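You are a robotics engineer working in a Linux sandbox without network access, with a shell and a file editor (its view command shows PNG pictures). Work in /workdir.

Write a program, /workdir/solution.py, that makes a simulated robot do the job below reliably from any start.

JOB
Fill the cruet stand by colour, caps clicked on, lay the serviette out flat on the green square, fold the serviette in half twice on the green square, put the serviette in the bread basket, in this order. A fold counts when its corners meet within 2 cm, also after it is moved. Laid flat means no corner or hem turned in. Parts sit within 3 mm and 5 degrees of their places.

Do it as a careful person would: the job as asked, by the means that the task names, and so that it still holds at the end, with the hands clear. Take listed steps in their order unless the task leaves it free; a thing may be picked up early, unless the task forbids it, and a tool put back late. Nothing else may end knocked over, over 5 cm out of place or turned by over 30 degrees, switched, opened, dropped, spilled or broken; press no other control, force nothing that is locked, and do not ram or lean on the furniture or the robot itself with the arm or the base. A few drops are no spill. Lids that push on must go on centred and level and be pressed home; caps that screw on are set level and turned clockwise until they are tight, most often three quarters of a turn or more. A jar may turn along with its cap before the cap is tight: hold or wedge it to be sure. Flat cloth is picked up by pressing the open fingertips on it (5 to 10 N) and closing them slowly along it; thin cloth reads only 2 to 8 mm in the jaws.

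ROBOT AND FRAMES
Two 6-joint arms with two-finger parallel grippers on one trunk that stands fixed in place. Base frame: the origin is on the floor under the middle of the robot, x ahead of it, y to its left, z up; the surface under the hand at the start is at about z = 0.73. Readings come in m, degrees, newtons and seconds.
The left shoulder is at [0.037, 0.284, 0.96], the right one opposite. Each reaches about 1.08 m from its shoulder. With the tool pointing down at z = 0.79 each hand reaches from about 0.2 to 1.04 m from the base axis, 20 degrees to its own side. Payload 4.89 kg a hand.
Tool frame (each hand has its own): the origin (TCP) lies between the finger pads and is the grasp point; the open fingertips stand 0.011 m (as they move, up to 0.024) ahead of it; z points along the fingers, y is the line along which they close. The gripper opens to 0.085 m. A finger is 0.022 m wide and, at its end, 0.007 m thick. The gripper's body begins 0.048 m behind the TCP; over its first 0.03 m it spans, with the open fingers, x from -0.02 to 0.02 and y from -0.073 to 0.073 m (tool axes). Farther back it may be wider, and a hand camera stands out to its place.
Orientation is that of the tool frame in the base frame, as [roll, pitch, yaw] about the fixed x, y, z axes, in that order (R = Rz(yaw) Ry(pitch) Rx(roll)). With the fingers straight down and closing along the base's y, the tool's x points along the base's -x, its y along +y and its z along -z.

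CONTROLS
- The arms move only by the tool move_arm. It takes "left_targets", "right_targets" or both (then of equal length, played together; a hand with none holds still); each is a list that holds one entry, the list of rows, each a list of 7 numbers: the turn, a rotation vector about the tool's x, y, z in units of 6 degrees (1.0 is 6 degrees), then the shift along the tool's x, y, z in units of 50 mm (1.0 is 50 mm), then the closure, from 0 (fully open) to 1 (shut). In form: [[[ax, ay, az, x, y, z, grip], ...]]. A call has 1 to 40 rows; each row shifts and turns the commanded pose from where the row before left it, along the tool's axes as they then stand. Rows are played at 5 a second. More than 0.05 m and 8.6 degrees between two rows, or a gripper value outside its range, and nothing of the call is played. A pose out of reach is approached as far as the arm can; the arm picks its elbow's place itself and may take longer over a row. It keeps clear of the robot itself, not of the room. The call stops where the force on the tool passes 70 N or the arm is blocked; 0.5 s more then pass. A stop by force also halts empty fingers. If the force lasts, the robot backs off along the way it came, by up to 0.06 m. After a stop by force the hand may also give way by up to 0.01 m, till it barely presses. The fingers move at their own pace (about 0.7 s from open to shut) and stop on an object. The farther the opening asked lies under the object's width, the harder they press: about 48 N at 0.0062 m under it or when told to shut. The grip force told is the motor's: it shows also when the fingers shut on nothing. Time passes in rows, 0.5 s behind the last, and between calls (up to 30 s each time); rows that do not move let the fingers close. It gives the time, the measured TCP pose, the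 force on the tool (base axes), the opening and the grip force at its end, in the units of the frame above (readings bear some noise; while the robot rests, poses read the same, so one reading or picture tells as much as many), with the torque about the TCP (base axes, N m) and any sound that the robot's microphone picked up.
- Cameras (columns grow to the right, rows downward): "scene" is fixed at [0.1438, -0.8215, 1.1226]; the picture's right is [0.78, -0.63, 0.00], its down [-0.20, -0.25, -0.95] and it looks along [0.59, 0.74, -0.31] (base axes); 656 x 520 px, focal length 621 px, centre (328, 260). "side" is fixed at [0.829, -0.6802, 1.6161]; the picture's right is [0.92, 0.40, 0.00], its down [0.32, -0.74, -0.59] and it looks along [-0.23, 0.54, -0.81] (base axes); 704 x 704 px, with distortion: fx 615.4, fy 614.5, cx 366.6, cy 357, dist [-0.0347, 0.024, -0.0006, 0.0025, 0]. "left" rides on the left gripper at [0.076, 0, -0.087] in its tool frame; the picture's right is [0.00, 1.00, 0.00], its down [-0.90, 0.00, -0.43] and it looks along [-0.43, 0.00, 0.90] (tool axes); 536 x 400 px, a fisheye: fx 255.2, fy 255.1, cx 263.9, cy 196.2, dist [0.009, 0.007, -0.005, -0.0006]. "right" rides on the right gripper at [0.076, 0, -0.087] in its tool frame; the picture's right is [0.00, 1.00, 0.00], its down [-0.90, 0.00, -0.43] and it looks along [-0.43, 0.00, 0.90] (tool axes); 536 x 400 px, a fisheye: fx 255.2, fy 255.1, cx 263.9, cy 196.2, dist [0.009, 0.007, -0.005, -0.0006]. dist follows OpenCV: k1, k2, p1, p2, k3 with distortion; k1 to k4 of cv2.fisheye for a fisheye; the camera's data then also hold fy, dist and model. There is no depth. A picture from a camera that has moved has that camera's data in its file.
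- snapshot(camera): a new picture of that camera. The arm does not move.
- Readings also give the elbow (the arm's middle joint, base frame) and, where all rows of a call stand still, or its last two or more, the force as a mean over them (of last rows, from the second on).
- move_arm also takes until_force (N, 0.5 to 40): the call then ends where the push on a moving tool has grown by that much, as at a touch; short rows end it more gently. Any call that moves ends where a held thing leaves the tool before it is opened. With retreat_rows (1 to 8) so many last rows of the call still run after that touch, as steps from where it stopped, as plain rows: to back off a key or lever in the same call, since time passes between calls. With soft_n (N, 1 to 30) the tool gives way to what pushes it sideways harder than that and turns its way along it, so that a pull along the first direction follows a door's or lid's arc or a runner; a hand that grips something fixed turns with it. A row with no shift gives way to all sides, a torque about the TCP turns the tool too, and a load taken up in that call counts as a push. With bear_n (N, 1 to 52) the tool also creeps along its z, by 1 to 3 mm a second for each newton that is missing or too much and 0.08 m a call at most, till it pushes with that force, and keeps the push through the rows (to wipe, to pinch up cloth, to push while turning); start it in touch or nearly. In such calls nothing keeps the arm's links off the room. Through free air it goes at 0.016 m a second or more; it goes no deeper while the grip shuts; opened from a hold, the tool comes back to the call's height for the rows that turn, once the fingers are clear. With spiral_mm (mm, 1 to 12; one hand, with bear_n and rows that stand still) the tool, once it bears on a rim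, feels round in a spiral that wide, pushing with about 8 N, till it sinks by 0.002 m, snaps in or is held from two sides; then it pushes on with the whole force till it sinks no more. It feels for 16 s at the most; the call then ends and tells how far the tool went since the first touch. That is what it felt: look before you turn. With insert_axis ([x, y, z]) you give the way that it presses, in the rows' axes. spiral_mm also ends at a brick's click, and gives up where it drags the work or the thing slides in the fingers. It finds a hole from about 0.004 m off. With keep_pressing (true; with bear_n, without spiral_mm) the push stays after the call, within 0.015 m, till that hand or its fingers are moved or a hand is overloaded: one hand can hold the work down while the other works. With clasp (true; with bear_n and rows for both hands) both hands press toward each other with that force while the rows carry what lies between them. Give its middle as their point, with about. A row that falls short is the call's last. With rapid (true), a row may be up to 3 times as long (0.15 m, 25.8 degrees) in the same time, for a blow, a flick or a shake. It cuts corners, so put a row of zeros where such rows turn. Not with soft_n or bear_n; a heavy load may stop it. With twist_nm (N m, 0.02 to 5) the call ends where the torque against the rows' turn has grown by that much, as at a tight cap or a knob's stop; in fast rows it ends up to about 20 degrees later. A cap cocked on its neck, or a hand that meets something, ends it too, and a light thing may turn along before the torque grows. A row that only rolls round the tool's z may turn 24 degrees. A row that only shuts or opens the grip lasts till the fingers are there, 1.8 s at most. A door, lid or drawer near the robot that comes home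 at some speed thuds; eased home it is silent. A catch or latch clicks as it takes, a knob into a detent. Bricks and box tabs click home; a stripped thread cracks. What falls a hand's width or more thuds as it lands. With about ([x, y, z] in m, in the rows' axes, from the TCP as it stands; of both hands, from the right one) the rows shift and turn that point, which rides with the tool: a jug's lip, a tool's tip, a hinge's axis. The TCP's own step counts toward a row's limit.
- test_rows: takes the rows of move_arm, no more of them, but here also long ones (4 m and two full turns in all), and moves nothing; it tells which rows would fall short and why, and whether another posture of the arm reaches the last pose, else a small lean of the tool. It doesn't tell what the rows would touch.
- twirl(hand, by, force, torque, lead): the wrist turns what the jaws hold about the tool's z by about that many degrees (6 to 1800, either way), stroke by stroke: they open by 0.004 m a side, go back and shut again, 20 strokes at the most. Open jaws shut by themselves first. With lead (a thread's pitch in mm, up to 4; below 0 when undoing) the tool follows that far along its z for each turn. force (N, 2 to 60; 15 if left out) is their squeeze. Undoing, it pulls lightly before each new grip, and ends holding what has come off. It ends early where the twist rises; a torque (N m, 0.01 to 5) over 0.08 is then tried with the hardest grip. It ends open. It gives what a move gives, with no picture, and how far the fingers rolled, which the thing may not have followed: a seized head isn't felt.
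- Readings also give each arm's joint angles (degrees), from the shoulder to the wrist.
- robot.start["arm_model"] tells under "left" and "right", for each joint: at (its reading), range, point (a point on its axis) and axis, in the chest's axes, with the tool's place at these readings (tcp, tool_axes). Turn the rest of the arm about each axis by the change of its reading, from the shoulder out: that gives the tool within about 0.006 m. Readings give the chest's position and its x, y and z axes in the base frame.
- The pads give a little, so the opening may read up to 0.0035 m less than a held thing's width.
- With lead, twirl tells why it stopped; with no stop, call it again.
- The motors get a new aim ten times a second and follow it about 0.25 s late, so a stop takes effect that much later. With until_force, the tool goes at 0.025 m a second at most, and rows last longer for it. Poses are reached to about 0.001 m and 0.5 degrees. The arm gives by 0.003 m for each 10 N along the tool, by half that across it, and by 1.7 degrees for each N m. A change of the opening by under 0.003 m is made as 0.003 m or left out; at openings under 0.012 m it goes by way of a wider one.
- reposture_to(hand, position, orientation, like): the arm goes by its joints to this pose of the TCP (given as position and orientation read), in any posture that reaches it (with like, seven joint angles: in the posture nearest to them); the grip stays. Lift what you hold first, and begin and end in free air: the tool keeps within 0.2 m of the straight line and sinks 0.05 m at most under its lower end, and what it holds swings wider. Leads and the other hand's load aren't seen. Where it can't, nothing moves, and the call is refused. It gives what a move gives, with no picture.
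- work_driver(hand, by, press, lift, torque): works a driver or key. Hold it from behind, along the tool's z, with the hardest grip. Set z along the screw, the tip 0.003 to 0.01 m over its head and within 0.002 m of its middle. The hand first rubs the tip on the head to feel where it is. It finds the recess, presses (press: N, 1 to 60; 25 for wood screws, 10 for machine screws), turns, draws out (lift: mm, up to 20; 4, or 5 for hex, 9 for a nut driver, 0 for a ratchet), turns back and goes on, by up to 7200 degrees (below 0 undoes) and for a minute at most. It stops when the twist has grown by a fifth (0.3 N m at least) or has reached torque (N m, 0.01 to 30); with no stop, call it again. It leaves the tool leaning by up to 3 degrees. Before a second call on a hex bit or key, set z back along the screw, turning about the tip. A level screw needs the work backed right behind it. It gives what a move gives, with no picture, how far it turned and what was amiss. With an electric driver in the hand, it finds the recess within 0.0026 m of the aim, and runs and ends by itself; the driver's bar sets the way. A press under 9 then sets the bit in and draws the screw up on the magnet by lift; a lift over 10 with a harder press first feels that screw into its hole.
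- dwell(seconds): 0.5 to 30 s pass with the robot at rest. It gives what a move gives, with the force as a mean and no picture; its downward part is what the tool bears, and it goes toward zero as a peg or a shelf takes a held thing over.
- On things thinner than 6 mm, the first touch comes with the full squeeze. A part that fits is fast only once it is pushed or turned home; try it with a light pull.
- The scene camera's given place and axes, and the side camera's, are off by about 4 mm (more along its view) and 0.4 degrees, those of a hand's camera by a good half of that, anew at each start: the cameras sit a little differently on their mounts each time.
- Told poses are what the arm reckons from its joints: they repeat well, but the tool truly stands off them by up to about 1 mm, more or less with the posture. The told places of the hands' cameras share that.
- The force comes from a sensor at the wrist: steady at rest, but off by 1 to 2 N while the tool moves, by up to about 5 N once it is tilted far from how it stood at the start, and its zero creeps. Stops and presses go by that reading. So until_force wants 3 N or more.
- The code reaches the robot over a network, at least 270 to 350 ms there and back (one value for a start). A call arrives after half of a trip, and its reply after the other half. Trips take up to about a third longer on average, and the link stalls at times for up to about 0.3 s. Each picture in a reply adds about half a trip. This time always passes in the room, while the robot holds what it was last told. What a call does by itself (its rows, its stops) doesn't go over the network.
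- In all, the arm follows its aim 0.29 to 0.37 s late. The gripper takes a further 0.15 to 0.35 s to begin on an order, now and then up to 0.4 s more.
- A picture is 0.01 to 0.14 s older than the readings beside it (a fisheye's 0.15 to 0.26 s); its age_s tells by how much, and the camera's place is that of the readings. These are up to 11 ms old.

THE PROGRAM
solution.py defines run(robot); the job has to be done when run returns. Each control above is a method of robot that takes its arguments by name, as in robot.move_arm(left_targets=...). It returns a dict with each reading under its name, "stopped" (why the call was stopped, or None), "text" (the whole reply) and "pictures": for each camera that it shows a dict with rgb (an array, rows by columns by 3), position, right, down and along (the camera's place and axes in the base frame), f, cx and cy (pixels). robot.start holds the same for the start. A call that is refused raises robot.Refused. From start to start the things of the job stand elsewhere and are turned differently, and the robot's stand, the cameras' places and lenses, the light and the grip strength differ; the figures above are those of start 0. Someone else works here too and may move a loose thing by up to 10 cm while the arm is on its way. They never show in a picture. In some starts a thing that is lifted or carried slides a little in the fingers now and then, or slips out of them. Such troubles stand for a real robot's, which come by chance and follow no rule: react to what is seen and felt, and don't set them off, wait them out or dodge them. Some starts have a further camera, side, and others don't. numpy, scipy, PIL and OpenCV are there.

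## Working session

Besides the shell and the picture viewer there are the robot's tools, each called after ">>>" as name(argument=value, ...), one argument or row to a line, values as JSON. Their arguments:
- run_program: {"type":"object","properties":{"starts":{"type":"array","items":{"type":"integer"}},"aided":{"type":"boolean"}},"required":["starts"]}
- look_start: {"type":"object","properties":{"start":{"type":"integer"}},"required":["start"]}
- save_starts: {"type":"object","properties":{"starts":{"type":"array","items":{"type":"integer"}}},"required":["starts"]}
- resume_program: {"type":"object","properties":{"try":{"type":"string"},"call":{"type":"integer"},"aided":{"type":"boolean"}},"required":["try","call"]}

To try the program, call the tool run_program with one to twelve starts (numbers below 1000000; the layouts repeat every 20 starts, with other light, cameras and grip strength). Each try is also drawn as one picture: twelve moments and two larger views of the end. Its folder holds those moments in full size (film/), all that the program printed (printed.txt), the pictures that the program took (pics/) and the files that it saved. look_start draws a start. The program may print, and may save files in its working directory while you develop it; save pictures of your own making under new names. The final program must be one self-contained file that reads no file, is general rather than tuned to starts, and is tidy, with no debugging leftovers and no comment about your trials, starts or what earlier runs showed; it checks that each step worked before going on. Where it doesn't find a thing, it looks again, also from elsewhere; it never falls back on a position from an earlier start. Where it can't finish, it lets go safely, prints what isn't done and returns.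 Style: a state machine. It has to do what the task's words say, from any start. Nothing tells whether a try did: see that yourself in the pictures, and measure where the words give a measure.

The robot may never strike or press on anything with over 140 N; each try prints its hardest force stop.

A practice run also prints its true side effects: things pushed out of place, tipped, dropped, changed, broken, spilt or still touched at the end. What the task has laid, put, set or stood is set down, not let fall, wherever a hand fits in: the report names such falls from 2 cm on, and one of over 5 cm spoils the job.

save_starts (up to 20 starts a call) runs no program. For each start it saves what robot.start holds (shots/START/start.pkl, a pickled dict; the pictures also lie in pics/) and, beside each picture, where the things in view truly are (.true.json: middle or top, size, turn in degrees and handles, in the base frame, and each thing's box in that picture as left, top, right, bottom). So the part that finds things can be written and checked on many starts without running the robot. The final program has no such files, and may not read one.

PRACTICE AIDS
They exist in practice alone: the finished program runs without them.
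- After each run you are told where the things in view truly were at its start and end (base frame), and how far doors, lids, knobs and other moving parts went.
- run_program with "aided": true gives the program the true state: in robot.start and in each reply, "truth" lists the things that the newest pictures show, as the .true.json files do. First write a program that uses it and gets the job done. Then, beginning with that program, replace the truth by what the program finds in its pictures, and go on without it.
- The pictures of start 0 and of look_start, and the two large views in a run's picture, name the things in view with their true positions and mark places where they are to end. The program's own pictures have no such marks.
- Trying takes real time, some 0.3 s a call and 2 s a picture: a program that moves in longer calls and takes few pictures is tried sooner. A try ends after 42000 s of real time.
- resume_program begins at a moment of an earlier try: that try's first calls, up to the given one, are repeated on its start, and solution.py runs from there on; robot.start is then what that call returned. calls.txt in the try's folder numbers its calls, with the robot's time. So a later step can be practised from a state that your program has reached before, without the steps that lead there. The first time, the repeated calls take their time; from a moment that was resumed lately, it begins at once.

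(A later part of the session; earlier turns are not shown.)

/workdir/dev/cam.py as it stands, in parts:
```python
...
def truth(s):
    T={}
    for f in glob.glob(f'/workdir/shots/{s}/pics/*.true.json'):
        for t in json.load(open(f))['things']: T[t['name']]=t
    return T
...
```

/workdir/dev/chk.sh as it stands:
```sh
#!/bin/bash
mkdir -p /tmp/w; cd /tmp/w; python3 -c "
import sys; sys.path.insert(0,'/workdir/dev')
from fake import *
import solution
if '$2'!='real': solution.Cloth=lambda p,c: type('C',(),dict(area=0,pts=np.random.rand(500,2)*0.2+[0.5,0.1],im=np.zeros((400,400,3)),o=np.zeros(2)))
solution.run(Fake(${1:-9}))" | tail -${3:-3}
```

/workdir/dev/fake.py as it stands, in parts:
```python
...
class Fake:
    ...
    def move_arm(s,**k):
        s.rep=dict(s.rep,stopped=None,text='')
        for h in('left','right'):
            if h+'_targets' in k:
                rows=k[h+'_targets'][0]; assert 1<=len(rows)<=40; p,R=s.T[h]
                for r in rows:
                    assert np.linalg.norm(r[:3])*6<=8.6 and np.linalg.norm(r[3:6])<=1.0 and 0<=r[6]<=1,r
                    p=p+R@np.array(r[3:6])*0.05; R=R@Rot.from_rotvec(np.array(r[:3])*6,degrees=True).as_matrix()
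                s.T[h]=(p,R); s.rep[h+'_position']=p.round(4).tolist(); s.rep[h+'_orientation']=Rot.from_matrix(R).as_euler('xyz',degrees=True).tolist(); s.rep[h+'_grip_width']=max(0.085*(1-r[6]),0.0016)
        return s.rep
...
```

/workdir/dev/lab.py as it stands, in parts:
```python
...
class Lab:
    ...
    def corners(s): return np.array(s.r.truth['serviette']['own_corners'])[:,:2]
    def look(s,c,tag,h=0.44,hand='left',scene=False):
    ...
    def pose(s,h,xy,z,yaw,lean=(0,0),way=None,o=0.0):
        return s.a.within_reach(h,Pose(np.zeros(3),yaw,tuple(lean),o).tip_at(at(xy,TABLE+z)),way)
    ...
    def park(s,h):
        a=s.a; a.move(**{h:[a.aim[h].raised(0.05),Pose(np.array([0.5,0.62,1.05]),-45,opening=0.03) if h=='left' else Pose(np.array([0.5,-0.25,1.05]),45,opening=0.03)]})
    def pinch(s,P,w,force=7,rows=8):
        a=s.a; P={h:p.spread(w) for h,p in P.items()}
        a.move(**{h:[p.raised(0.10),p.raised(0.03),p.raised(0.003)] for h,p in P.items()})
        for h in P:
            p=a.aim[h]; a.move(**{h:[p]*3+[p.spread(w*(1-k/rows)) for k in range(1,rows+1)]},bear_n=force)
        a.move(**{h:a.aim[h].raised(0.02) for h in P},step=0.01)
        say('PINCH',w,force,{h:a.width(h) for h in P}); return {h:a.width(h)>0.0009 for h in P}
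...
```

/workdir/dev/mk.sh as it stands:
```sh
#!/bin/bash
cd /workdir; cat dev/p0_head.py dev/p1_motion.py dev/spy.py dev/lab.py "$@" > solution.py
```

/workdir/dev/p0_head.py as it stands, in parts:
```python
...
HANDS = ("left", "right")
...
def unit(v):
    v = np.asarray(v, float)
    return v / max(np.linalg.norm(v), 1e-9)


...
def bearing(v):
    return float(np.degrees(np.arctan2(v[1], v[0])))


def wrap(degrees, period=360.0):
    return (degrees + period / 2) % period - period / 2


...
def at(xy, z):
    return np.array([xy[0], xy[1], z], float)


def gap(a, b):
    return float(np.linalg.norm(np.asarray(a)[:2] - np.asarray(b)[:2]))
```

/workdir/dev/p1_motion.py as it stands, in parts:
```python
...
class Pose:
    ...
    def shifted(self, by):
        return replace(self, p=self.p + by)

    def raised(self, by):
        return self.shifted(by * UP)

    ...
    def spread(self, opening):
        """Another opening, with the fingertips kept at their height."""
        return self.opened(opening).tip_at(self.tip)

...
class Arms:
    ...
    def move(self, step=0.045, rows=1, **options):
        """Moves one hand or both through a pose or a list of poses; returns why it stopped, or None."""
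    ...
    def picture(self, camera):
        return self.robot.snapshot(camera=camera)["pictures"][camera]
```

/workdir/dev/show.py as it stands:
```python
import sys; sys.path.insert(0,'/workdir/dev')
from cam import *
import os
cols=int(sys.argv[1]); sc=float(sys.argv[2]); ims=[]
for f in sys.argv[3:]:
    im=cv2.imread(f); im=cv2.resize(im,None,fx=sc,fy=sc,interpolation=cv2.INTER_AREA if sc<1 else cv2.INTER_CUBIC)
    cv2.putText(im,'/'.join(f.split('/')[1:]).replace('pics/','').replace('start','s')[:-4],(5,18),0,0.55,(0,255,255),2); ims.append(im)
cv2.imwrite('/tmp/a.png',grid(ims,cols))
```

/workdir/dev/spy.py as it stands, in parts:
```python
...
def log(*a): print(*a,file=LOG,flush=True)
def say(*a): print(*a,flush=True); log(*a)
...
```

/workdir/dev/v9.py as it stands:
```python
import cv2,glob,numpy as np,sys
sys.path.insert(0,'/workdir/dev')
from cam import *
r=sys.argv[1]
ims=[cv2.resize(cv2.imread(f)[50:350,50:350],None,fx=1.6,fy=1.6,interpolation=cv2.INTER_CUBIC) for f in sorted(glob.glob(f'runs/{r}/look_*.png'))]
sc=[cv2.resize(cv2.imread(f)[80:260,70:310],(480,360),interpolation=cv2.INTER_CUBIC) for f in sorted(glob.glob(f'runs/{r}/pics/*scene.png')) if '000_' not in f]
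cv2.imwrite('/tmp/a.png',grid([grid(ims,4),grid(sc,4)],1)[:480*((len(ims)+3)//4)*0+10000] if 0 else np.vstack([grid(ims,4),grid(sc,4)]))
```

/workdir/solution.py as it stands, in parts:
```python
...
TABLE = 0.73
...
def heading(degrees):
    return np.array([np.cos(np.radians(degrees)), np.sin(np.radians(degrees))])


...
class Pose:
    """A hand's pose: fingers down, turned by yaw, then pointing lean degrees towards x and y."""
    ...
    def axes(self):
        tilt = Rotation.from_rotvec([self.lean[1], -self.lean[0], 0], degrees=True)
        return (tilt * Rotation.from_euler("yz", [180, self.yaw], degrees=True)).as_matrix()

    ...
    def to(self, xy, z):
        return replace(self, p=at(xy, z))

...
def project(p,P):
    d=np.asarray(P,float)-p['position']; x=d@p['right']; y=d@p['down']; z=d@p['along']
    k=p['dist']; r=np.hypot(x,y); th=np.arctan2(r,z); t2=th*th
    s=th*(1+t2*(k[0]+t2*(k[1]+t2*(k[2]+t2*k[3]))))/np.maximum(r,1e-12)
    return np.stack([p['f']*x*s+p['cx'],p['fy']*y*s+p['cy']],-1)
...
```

View /tmp/a.png

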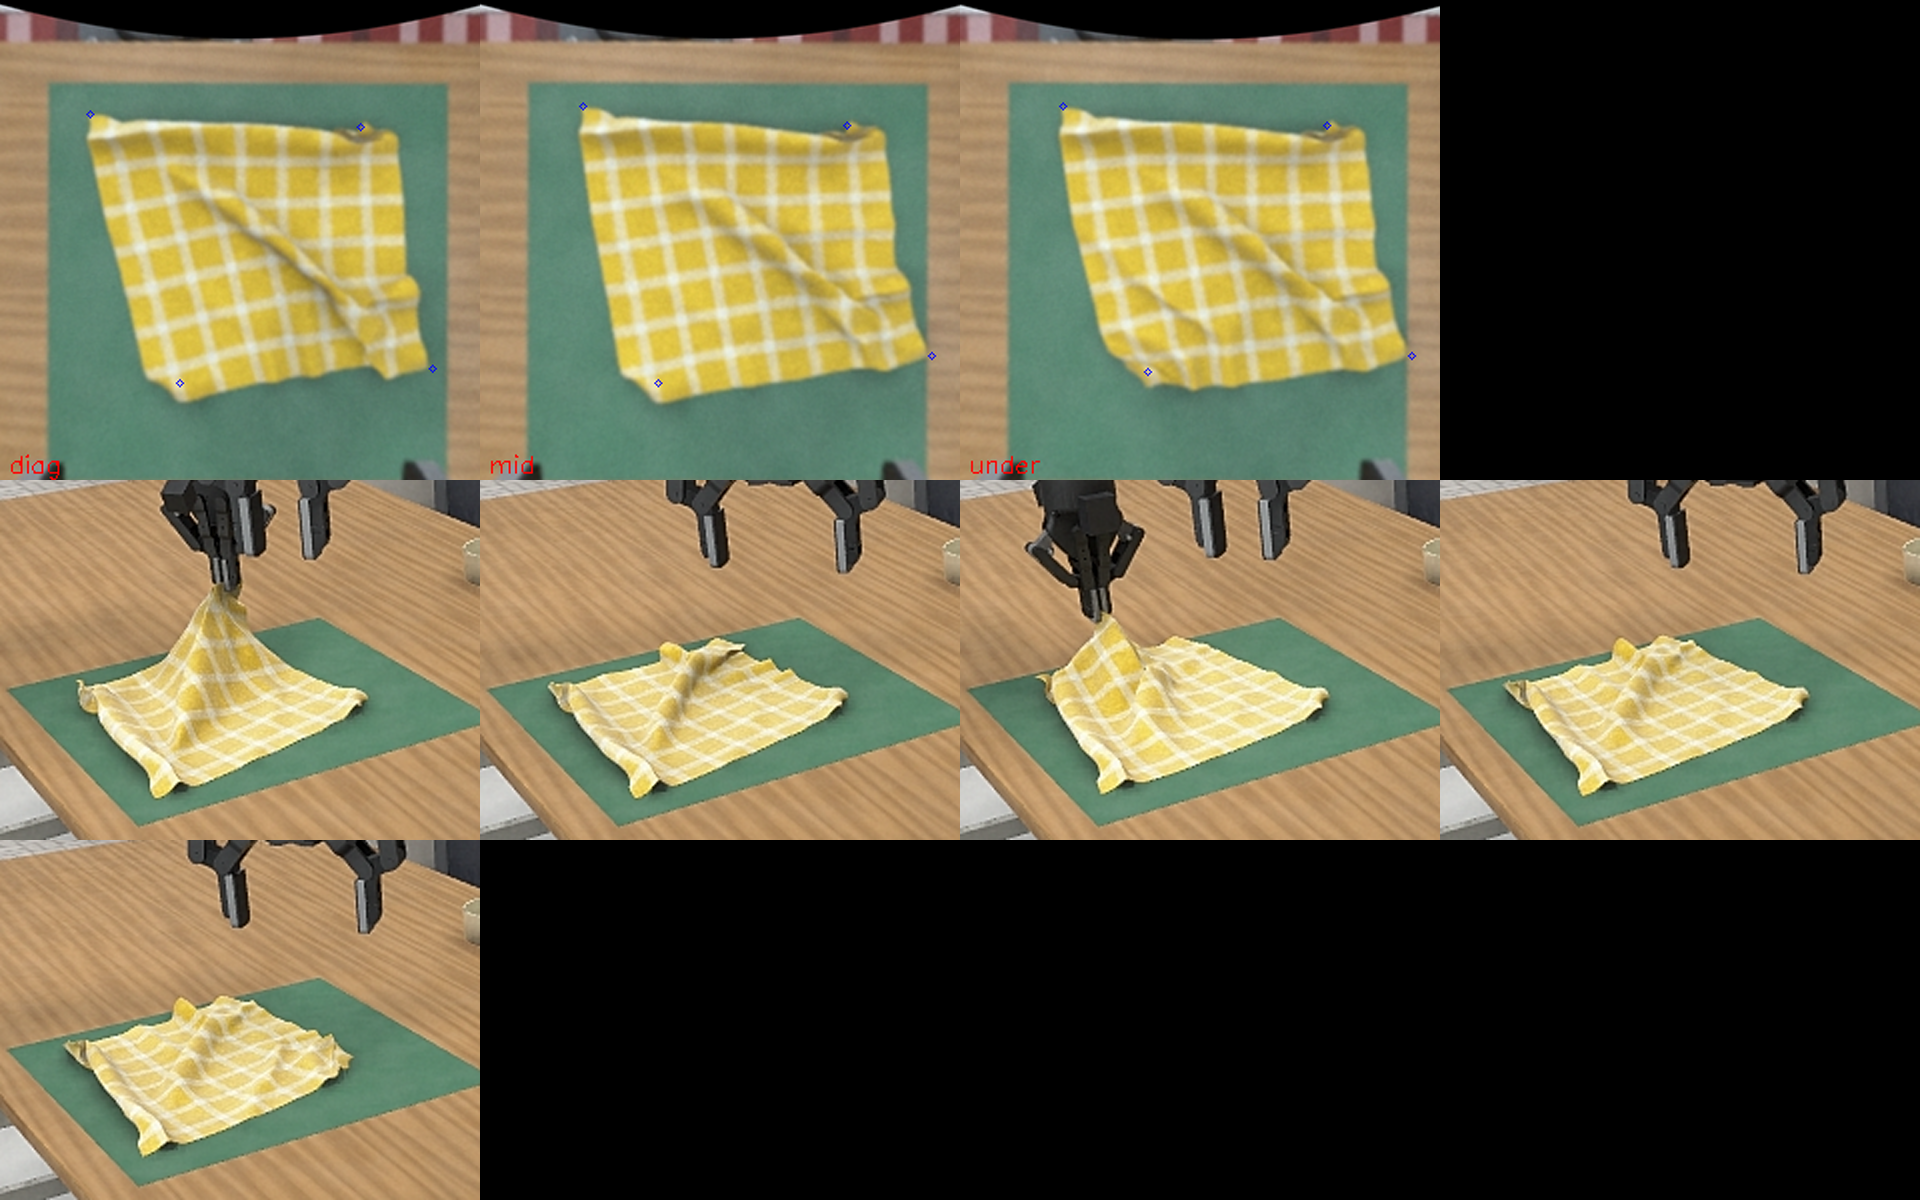

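```bash
cd /workdir; cat >> dev/lab.py <<'E'
    def drag(s,h,p0,p1,force=6,z=0.03,step=0.005,yaw=None,o=0.0):
        a=s.a; yaw=wrap(bearing(p1-p0)+90,180) if yaw is None else yaw
        P=s.pose(h,p0,0.002,yaw,o=o)
        a.move(**{h:[P.raised(0.10),P.raised(z)]}); a.move(**{h:P},step=0.01)
        a.move(**{h:P},rows=3,bear_n=force)
        a.move(**{h:a.aim[h].shifted(at(p1-p0,0))},step=step,bear_n=force)
        a.move(**{h:a.aim[h].raised(0.04)})
    def laypath(s,hands,mid0,mid1,e,d,L,yaws,lean=0,end_lean=0):
        T=gap(mid0,mid1); u=unit(mid1-mid0); way={}
        prof=[(0,L+0.02),(0.02,L-0.005),(0.35*T,0.72*L),(0.7*T,0.3*L),(T-0.02,0.025),(T,0.008)]
        for h in hands:
            sg=(1 if h=='left' else -1) if len(hands)==2 else 0
            way[h]=[s.pose(h,mid0+u*t+sg*e*d/2,z,yaws[h],-sg*lean*e-u*end_lean*t/T,way=(e+0.4*np.array([1.0,0])) if sg<0 and abs(e[1])>0.7 else None) for t,z in prof]
        return way
E
cat > dev/e4.py <<'E'
def run(robot):
    L=Lab(robot,(0.65,0.2)); a=L.a; v=lambda *x:np.array(x); c=v(0.61,0.19)
    a.picture('left'); C=L.corners(); L.park('right')
    q=C[3]; u=unit(C.mean(0)-q)
    L.drag('left',q-0.010*u,q+0.04*u,force=8)
    L.look(c,'under',0.40,scene=True); C=L.corners(); L.park('right')
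    rep=L.r.test_rows(left_targets=[[[0,0,0,0,0,1,0]]]); log(rep)
    rep=L.r.test_rows(left_targets=[[[0,0,0,-15,0,0,0]]]); log(rep)
    mL,mR=v(0.592,0.325),v(0.598,0.068); e=unit(mL-mR); ang=bearing(e)-90
    P={'left':L.pose('left',mL,0,ang-90,way=e),'right':L.pose('right',mR,0,ang+90,way=e)}
    d=gap(mL,mR); L.pinch(P,0.04); ey=v(0,1.0); y=0.19
    W=L.laypath(HANDS,v(0.76,y),v(0.52,y),ey,d,0.14,{'left':-90,'right':90},end_lean=30)
    a.move(**{h:[a.aim[h].raised(0.14),W[h][0]] for h in HANDS},step=0.03); a.picture('scene'); log(L.r.truth['serviette'])
    a.move(**{h:W[h][1:] for h in HANDS},step=0.03); a.picture('scene')
    a.move(**{h:a.aim[h].spread(0.02) for h in HANDS},rows=2)
    cl=L.look(v(0.59,y),'half',0.34,scene=True)
    (cx,cy),(sx,sy),th=cv2.minAreaRect(cl.pts.astype(np.float32)); c=np.array([cx,cy]); say('half',c,sx,sy,th)
    L.park('right'); q=v(cl.pts[abs(cl.pts[:,1]-cy)<0.02][:,0].max()-0.03,cy)
    L.pinch({'left':L.pose('left',q,0,0)},0.04)
    a.move(left=a.aim['left'].raised(0.15),step=0.03); a.picture('scene'); say(L.r.truth['serviette'])
E
dev/mk.sh dev/e4.py; cat >> dev/fake.py <<'E'
    def test_rows(s,**k): return dict(s.rep,text='')
E
sed -i 's/dict(area=0,/dict(area=0,pts=np.random.rand(500,2)*0.2+[0.5,0.1],/' dev/chk.sh; dev/chk.sh
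```

```text
half [0.60009378 0.19997366] 0.19908253848552704 0.19916866719722748 89.89672088623047
PINCH 0.04 7 {'left': 0.0016}
{'name': 'serviette', 'centre': [0.629, -0.142, 0.746], 'corners': [[0.729, -0.22, 0.741], [0.628, -0.039, 0.731], [0.552, -0.081, 0.735], [0.596, -0.284, 0.743]], 'top_z': 0.781, 'own_corners': [[0.628, -0.069, 0.731], [0.547, -0.125, 0.731], [0.613, -0.278, 0.731], [0.719, -0.163, 0.731]], 'lies_open': 0.35, 'box': [71, 83, 221, 213]}
```

>>> resume_program(
  try="004_start9",
  call=39,
  aided=true,
)

```text
start 9: the program ran to its end; ended at 218 s after 31 calls; force stops 0; side effects: cr serviette is still touched; picture: runs/007_start9/film.png
truly, at the start (base frame, m): cruet stand middle [0.641, -0.484, 0.742], turned -86.0 degrees; oil cruet middle [0.525, -0.561, 0.78], turned 3.0 degrees; vinegar cruet middle [0.475, -0.366, 0.78], turned -98.0 degrees; salt cruet middle [0.538, -0.411, 0.757], turned -69.0 degrees; pepper cruet middle [0.519, -0.501, 0.757], turned 1.0 degrees; oil cap middle [0.471, -0.434, 0.739], turned 88.0 degrees; vinegar cap middle [0.454, -0.482, 0.739], turned 148.0 degrees; salt cap middle [0.443, -0.551, 0.739], turned 54.0 degrees; pepper cap middle [0.503, -0.189, 0.739], turned 16.0 degrees; serviette middle [0.629, -0.142, 0.746], its own corners [[0.628, -0.069, 0.731], [0.547, -0.125, 0.731], [0.613, -0.278, 0.731], [0.719, -0.163, 0.731]], 35% lying open; green square top [0.65, 0.2, 0.73], turned -90.0 degrees; basket top [0.803, -0.47, 0.734], turned -90.0 degrees
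truly, at the end (base frame, m): cruet stand middle [0.641, -0.484, 0.742], turned -86.0 degrees; oil cruet middle [0.525, -0.561, 0.78], turned 3.0 degrees; vinegar cruet middle [0.475, -0.366, 0.78], turned -98.0 degrees; salt cruet middle [0.538, -0.411, 0.757], turned -69.0 degrees; pepper cruet middle [0.519, -0.501, 0.757], turned 1.0 degrees; oil cap middle [0.471, -0.434, 0.739], turned 88.0 degrees; vinegar cap middle [0.454, -0.482, 0.739], turned 148.0 degrees; salt cap middle [0.443, -0.551, 0.739], turned 54.0 degrees; pepper cap middle [0.503, -0.189, 0.739], turned 16.0 degrees; serviette middle [0.616, 0.189, 0.814], its own corners [[0.685, 0.198, 0.769], [0.671, 0.2, 0.768], [0.672, 0.181, 0.756], [0.651, 0.197, 0.816]], 12% lying open; green square top [0.65, 0.2, 0.73], turned -90.0 degrees; basket top [0.803, -0.47, 0.734], turned -90.0 degrees
LOOK under A0.0696 0.8 0.756 sides [0.238, 0.26, 0.251, 0.23] z [0.731, 0.751, 0.731, 0.731]
PINCH 0.04 7 {'left': 0.002, 'right': 0.002}
LOOK half A0.0436 0.51 0.747 sides [0.256, 0.025, 0.276, 0.048] z [0.731, 0.739, 0.731, 0.731]
half [0.58363497 0.19261035] 0.14965365827083588 0.3015916049480438 0.3744795322418213
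PINCH 0.04 7 {'left': 0.0015}
{'name': 'serviette', 'centre': [0.615, 0.189, 0.814], 'corners': [[0.671, 0.178, 0.756], [0.681, 0.209, 0.768], [0.556, 0.229, 0.74], [0.567, 0.118, 0.835]], 'top_z': 0.91, 'own_corners': [[0.684, 0.195, 0.769], [0.67, 0.197, 0.768], [0.671, 0.178, 0.756], [0.651, 0.196, 0.816]], 'lies_open': 0.13}
```

```bash
cd /workdir; cut -c1-420 runs/007_start9/log.txt; python3 dev/v9.py 007_start9
```

```text
#1 t3 c132.8 snapshot {'camera': 'left'} 
#2 t15 c135.9 mv   R[0.5, -0.2496, 1.0502] F[1.0, -0.1, -0.1] w0.0305
#3 t29 c138.7 mv   L[0.739, 0.085, 0.7854] F[0.4, -0.4, 0.1] w0.0
#4 t42 c140.3 mv   L[0.7391, 0.087, 0.756] F[0.6, -0.3, 0.6] w0.0
#5 t63 c141.9 mv {'bear_n': 8}  L[0.7396, 0.0869, 0.7551] F[-1.8, 0.9, 10.0] w0.0
#6 t102 c144.9 mv {'bear_n': 8}  L[0.7022, 0.1184, 0.7553] F[1.8, -1.0, 7.5] w0.0
#7 t117 c146.1 mv   L[0.7011, 0.1191, 0.7908] F[0.0, -0.2, -0.2] w0.0
#8 t132 c149.8 mv   L[0.6748, 0.1913, 1.0331] F[0.6, 0.0, -0.4] w0.0853 R[0.5493, -0.1712, 1.0] F[0.5, 0.2, 0.3] w0.0853
#9 t136 c149.8 snapshot {'camera': 'left'} 
LOOK under A0.0696 0.8 0.756 sides [0.238, 0.26, 0.251, 0.23] z [0.731, 0.751, 0.731, 0.731]
[[0.731, 0.357, 0.731], [0.479, 0.295, 0.751], [0.487, 0.044, 0.731], [0.704, 0.121, 0.731]]
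#10 t139 c149.8 snapshot {'camera': 'scene'} 
#11 t149 c153.0 mv   R[0.5, -0.2509, 1.0503] F[0.3, 0.2, 1.2] w0.0305
#12 t151 c153.0 test_rows   every row is in reach
{'stopped': None, 'text': 'every row is in reach', 'every row is in reach': '', 'truth': [{'name': 'cruet stand', 'centre': [0.641, -0.484, 0.742], 'size': [0.256, 0.068, 0.024], 'yaw': -86.0, 'tilt': 0, 'foot_top_z': [0.73, 0.754]}, {'name': 'oil cruet', 'centre': [0.525, -0.561, 0.78], 'size': [0.04, 0.04, 0.1], 'yaw': 3.0, 'tilt': 0, 'foot_top_z': [0.73, 0.83]}, {'name': 'vinegar cruet', 'centre': [0.475, -0.366, 
#13 t153 c153.0 test_rows   left hand would fall short: row 1 (row 1: joint 3 at its end (1 is at the shoulder); short by 0.555 m and 0.0 degrees; no clear posture reaches the last pose from here)
{'stopped': None, 'text': 'left hand would fall short: row 1 (row 1: joint 3 at its end (1 is at the shoulder); short by 0.555 m and 0.0 degrees; no clear posture reaches the last pose from here)', 'left hand would fall short': 'row 1 (row 1: joint 3 at its end (1 is at the shoulder); short by 0.555 m and 0.0 degrees; no clear posture reaches the last pose from here)', 'truth': [{'name': 'cruet stand', 'centre': [0.6
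#14 t173 c157.7 mv   L[0.5919, 0.3239, 0.7553] F[0.1, 0.0, 0.2] w0.04 R[0.5986, 0.0663, 0.755] F[0.3, 0.2, 1.0] w0.0395
#15 t361 c172.8 mv {'bear_n': 7}  L[0.5922, 0.3241, 0.7549] F[-0.7, 0.1, 5.3] w0.002
#16 t571 c187.3 mv {'bear_n': 7}  R[0.5993, 0.0668, 0.7551] F[1.1, 0.8, 8.3] w0.002
#17 t596 c188.7 mv   L[0.5919, 0.3239, 0.7726] F[0.6, 0.1, -0.4] w0.002 R[0.599, 0.0662, 0.7718] F[0.7, 0.2, 0.7] w0.002
PINCH 0.04 7 {'left': 0.002, 'right': 0.002}
#18 t667 c192.8 mv   L[0.7603, 0.3177, 0.9131] F[0.3, 0.0, -0.4] w0.002 R[0.7604, 0.0621, 0.914] F[0.1, -0.1, 0.4] w0.002
#19 t674 c192.8 snapshot {'camera': 'scene'} 
{'name': 'serviette', 'centre': [0.762, 0.193, 0.825], 'corners': [[0.77, 0.042, 0.759], [0.764, 0.344, 0.773], [0.755, 0.343, 0.763], [0.758, 0.047, 0.874]], 'top_z': 0.903, 'own_corners': [[0.755, 0.343, 0.763], [0.739, 0.314, 0.769], [0.77, 0.042, 0.759], [0.758, 0.083, 0.778]], 'lies_open': 0.12}
#20 t738 c196.7 mv   L[0.5077, 0.3177, 0.7626] F[0.8, -0.3, 0.3] w0.0015 R[0.5078, 0.0629, 0.7631] F[1.3, 1.1, 2.5] w0.002
#21 t747 c196.7 snapshot {'camera': 'scene'} 
#22 t783 c199.4 mv   L[0.5079, 0.3175, 0.7676] F[0.0, 0.0, -0.3] w0.02 R[0.5079, 0.0626, 0.7679] F[0.9, 1.9, 2.3] w0.02
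#23 t812 c203.6 mv   L[0.6555, 0.1894, 0.9753] F[0.3, 0.5, -0.1] w0.0853 R[0.5496, -0.1703, 1.0001] F[0.4, 0.2, 1.0] w0.0853
#24 t816 c203.6 snapshot {'camera': 'left'} 
LOOK half A0.0436 0.51 0.747 sides [0.256, 0.025, 0.276, 0.048] z [0.731, 0.739, 0.731, 0.731]
[[0.647, 0.342, 0.731], [0.642, 0.318, 0.739], [0.651, 0.042, 0.731], [0.631, 0.086, 0.731]]
#25 t820 c203.6 snapshot {'camera': 'scene'} 
half [0.58363497 0.19261035] 0.14965365827083588 0.3015916049480438 0.3744795322418213
#26 t829 c206.8 mv   R[0.4993, -0.2501, 1.0499] F[0.1, 0.5, 0.6] w0.0295
#27 t841 c209.0 mv   L[0.6285, 0.1914, 0.7556] F[1.0, -0.2, 0.1] w0.0405
#28 t903 c214.1 mv {'bear_n': 7}  L[0.6288, 0.1911, 0.7558] F[-0.4, -1.0, 8.7] w0.0015
#29 t928 c215.5 mv   L[0.6279, 0.1912, 0.7726] F[0.3, 0.1, -0.9] w0.0015
PINCH 0.04 7 {'left': 0.0015}
#30 t963 c217.5 mv   L[0.6283, 0.192, 0.9221] F[0.5, 0.3, -0.7] w0.0015
#31 t970 c217.5 snapshot {'camera': 'scene'} 
{'name': 'serviette', 'centre': [0.615, 0.189, 0.814], 'corners': [[0.671, 0.178, 0.756], [0.681, 0.209, 0.768], [0.556, 0.229, 0.74], [0.567, 0.118, 0.835]], 'top_z': 0.91, 'own_corners': [[0.684, 0.195, 0.769], [0.67, 0.197, 0.768], [0.671, 0.178, 0.756], [0.651, 0.196, 0.816]], 'lies_open': 0.13}
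```

View /tmp/a.png

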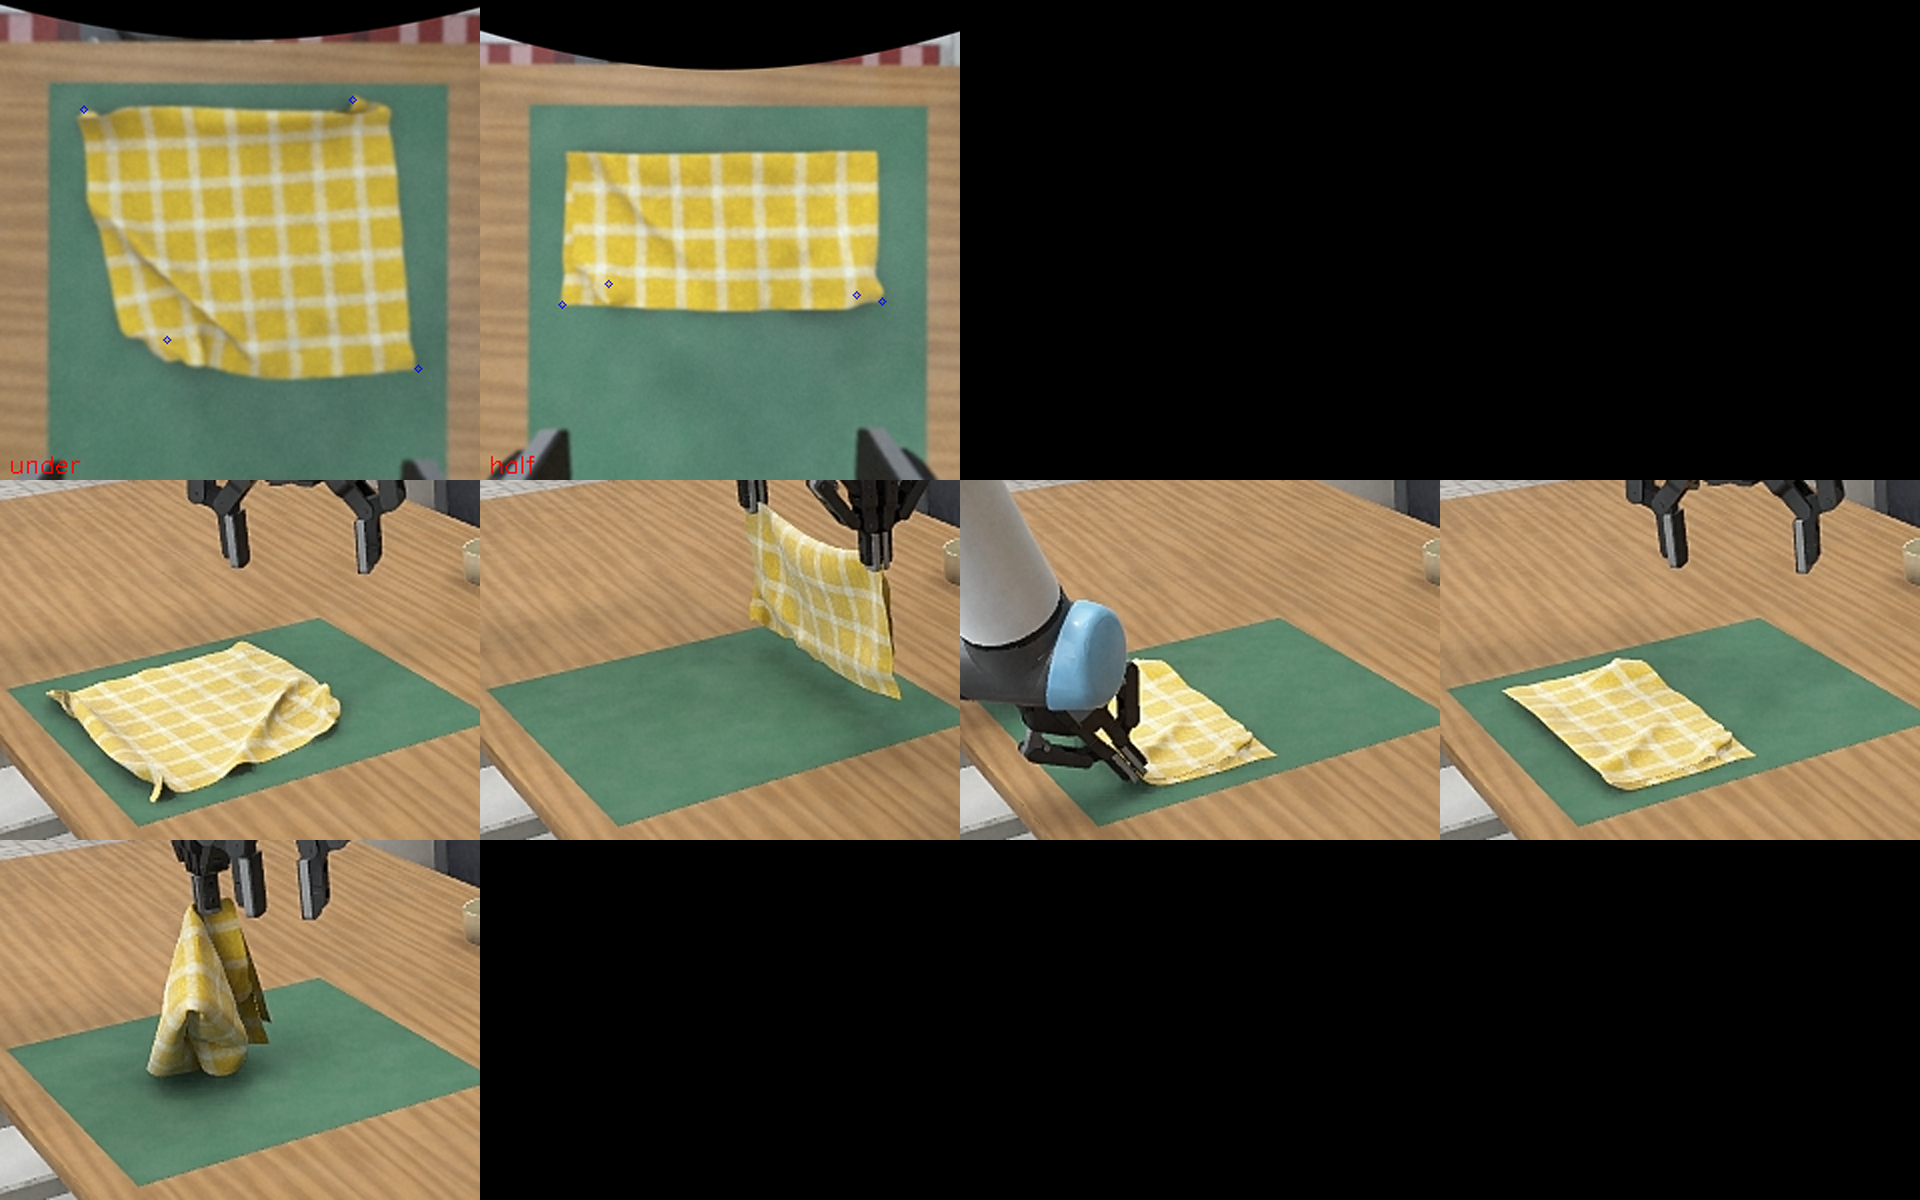

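```bash
cd /workdir; cat > dev/e4.py <<'E'
def aimcam(L,h,target,frm,yaw,lean,o=0.085):
    P=Pose(np.zeros(3),yaw,lean,o); return P.shifted(frm-P.axes@np.array([0.076,0,-0.087]))
def run(robot):
    L=Lab(robot,(0.65,0.2)); a=L.a; v=lambda *x:np.array(x); c=v(0.61,0.19)
    a.picture('left'); C=L.corners(); L.park('right')
    def shot(h,q,tag):
        p=a.picture(h); uv=project(p,q).round().astype(int); im=cv2.copyMakeBorder(p['rgb'][:,:,::-1],80,80,80,80,0)
        cv2.imwrite(f'close_{tag}.png',cv2.resize(im[uv[1]:uv[1]+160,uv[0]:uv[0]+160],None,fx=3,fy=3,interpolation=cv2.INTER_CUBIC))
    k=0
    for q,ds in((C[3],(-135,-45,45)),(C[1],(45,135,-135))):
        for d in ds:
            frm=at(q+0.10*heading(d),TABLE+0.135); yaw=wrap(d+90,180)
            a.move(left=aimcam(L,'left',None,frm,yaw,(0,0))); k+=1; shot('left',at(q,0.74),f'{k}')
    q=v(0.728,0.353); u=heading(-140); a.move(left=a.aim['left'].raised(0.1))
    P=L.pose('left',q+0.036*u,0,wrap(bearing(u),180)); L.pinch({'left':P},0.04)
    H=P.to(v(0.62,0.2),TABLE+0.46); a.move(left=[P.raised(0.2),H]); a.picture('scene'); say(L.r.truth['serviette']['own_corners'])
    rows=[[0,0,0,0,0,-2,1],[0,0,0,0,0,0,1],[0,0,0,0,0,2,1],[0,0,0,0,0,0,1]]*4
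    a.reply=L.r.move_arm(left_targets=[rows],rapid=True); a.move(left=H,rows=5); a.picture('scene'); say(L.r.truth['serviette']['own_corners'])
    C=np.array(L.r.truth['serviette']['own_corners'])
    for i in (1,3):
        for dx in(-0.05,0.05):
            frm=C[i]+v(dx,-0.17,0.04)
            a.move(right=aimcam(L,'right',None,frm,90,(0,55)),step=0.04); k+=1; shot('right',np.array(L.r.truth['serviette']['own_corners'][i]),f'{k}')
    say(L.r.truth['serviette']['own_corners'])
E
dev/mk.sh dev/e4.py; sed -i 's/<=8.6 and np.linalg.norm(r\[3:6\])<=1.0/<=8.6*(3 if k.get("rapid") else 1) and np.linalg.norm(r[3:6])<=(3 if k.get("rapid") else 1)/' dev/fake.py; python3 - <<'E'
s=open('/workdir/solution.py').read().replace("cv2.imwrite(f'close_{tag}.png',cv2.resize(im[uv[1]:uv[1]+160,uv[0]:uv[0]+160],None,fx=3,fy=3,interpolation=cv2.INTER_CUBIC))","uv=np.clip(uv,0,[535,399]); cv2.imwrite(f'close_{int(tag):02d}.png',cv2.resize(im[uv[1]:uv[1]+160,uv[0]:uv[0]+160],None,fx=3,fy=3,interpolation=cv2.INTER_CUBIC))")
open('/workdir/solution.py','w').write(s)
E
dev/chk.sh
```

```text
[[0.628, -0.069, 0.731], [0.547, -0.125, 0.731], [0.613, -0.278, 0.731], [0.719, -0.163, 0.731]]
[[0.628, -0.069, 0.731], [0.547, -0.125, 0.731], [0.613, -0.278, 0.731], [0.719, -0.163, 0.731]]
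[[0.628, -0.069, 0.731], [0.547, -0.125, 0.731], [0.613, -0.278, 0.731], [0.719, -0.163, 0.731]]
```

>>> resume_program(
  try="004_start9",
  call=39,
  aided=true,
)

```text
start 9: the program ran to its end; ended at 192 s after 31 calls; force stops 0; side effects: cr serviette is still touched; picture: runs/008_start9/film.png
truly, at the start (base frame, m): cruet stand middle [0.641, -0.484, 0.742], turned -86.0 degrees; oil cruet middle [0.525, -0.561, 0.78], turned 3.0 degrees; vinegar cruet middle [0.475, -0.366, 0.78], turned -98.0 degrees; salt cruet middle [0.538, -0.411, 0.757], turned -69.0 degrees; pepper cruet middle [0.519, -0.501, 0.757], turned 1.0 degrees; oil cap middle [0.471, -0.434, 0.739], turned 88.0 degrees; vinegar cap middle [0.454, -0.482, 0.739], turned 148.0 degrees; salt cap middle [0.443, -0.551, 0.739], turned 54.0 degrees; pepper cap middle [0.503, -0.189, 0.739], turned 16.0 degrees; serviette middle [0.629, -0.142, 0.746], its own corners [[0.628, -0.069, 0.731], [0.547, -0.125, 0.731], [0.613, -0.278, 0.731], [0.719, -0.163, 0.731]], 35% lying open; green square top [0.65, 0.2, 0.73], turned -90.0 degrees; basket top [0.803, -0.47, 0.734], turned -90.0 degrees
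truly, at the end (base frame, m): cruet stand middle [0.641, -0.484, 0.742], turned -86.0 degrees; oil cruet middle [0.525, -0.561, 0.78], turned 3.0 degrees; vinegar cruet middle [0.475, -0.366, 0.78], turned -98.0 degrees; salt cruet middle [0.538, -0.411, 0.757], turned -69.0 degrees; pepper cruet middle [0.519, -0.501, 0.757], turned 1.0 degrees; oil cap middle [0.471, -0.434, 0.739], turned 88.0 degrees; vinegar cap middle [0.454, -0.482, 0.739], turned 148.0 degrees; salt cap middle [0.443, -0.551, 0.739], turned 54.0 degrees; pepper cap middle [0.503, -0.189, 0.739], turned 16.0 degrees; serviette middle [0.597, 0.173, 1.017], its own corners [[0.634, 0.227, 1.18], [0.626, 0.176, 0.961], [0.578, 0.185, 0.834], [0.622, 0.16, 0.952]], 13% lying open; green square top [0.65, 0.2, 0.73], turned -90.0 degrees; basket top [0.803, -0.47, 0.734], turned -90.0 degrees
PINCH 0.04 7 {'left': 0.002}
[[0.636, 0.229, 1.181], [0.641, 0.176, 0.968], [0.568, 0.194, 0.837], [0.633, 0.169, 0.956]]
[[0.635, 0.228, 1.18], [0.628, 0.169, 0.961], [0.575, 0.185, 0.834], [0.62, 0.155, 0.952]]
[[0.635, 0.227, 1.18], [0.626, 0.175, 0.961], [0.577, 0.183, 0.834], [0.623, 0.159, 0.952]]
```

```bash
cd /workdir; cut -c1-220 runs/008_start9/log.txt | tail -22; python3 dev/show.py 4 1 runs/008_start9/close_*.png
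```

```text
#14 t110 c157.5 snapshot {'camera': 'left'} 
#15 t118 c159.7 mv   L[0.4621, 0.1714, 0.8785] F[0.3, -0.3, -0.6] w0.0853
#16 t136 c163.5 mv   L[0.7006, 0.3305, 0.7539] F[0.7, 0.2, 1.0] w0.0395
#17 t220 c170.2 mv {'bear_n': 7}  L[0.7015, 0.3302, 0.7552] F[-1.3, -0.7, 8.4] w0.002
#18 t241 c171.6 mv   L[0.7009, 0.3306, 0.7714] F[0.8, -0.1, 0.1] w0.002
PINCH 0.04 7 {'left': 0.002}
#19 t297 c175.0 mv   L[0.6216, 0.2021, 1.1911] F[0.4, 0.6, -0.4] w0.002
#20 t305 c175.0 snapshot {'camera': 'scene'} 
[[0.636, 0.229, 1.181], [0.641, 0.176, 0.968], [0.568, 0.194, 0.837], [0.633, 0.169, 0.956]]
#21 t380 c179.7 mv {'rapid': True}  L[0.6212, 0.2019, 1.1909] F[0.0, 0.0, 0.1] w0.002
#22 t415 c181.6 mv   L[0.6199, 0.2003, 1.1895] F[0.5, 0.4, 0.1] w0.002
#23 t423 c181.6 snapshot {'camera': 'scene'} 
[[0.635, 0.228, 1.18], [0.628, 0.169, 0.961], [0.575, 0.185, 0.834], [0.62, 0.155, 0.952]]
#24 t480 c185.2 mv   R[0.5781, 0.1137, 1.0134] F[-0.5, 0.2, 1.2] w0.0853
#25 t488 c185.2 snapshot {'camera': 'right'} 
#26 t517 c187.3 mv   R[0.6785, 0.1133, 1.0134] F[-0.7, 0.6, 1.4] w0.0853
#27 t525 c187.3 snapshot {'camera': 'right'} 
#28 t555 c189.4 mv   R[0.5702, 0.0998, 1.0042] F[-0.5, 0.3, 1.3] w0.0853
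#29 t562 c189.4 snapshot {'camera': 'right'} 
#30 t590 c191.6 mv   R[0.6699, 0.0999, 1.0045] F[-0.4, 0.5, 0.9] w0.0853
#31 t598 c191.6 snapshot {'camera': 'right'} 
[[0.635, 0.227, 1.18], [0.626, 0.175, 0.961], [0.577, 0.183, 0.834], [0.623, 0.159, 0.952]]
```

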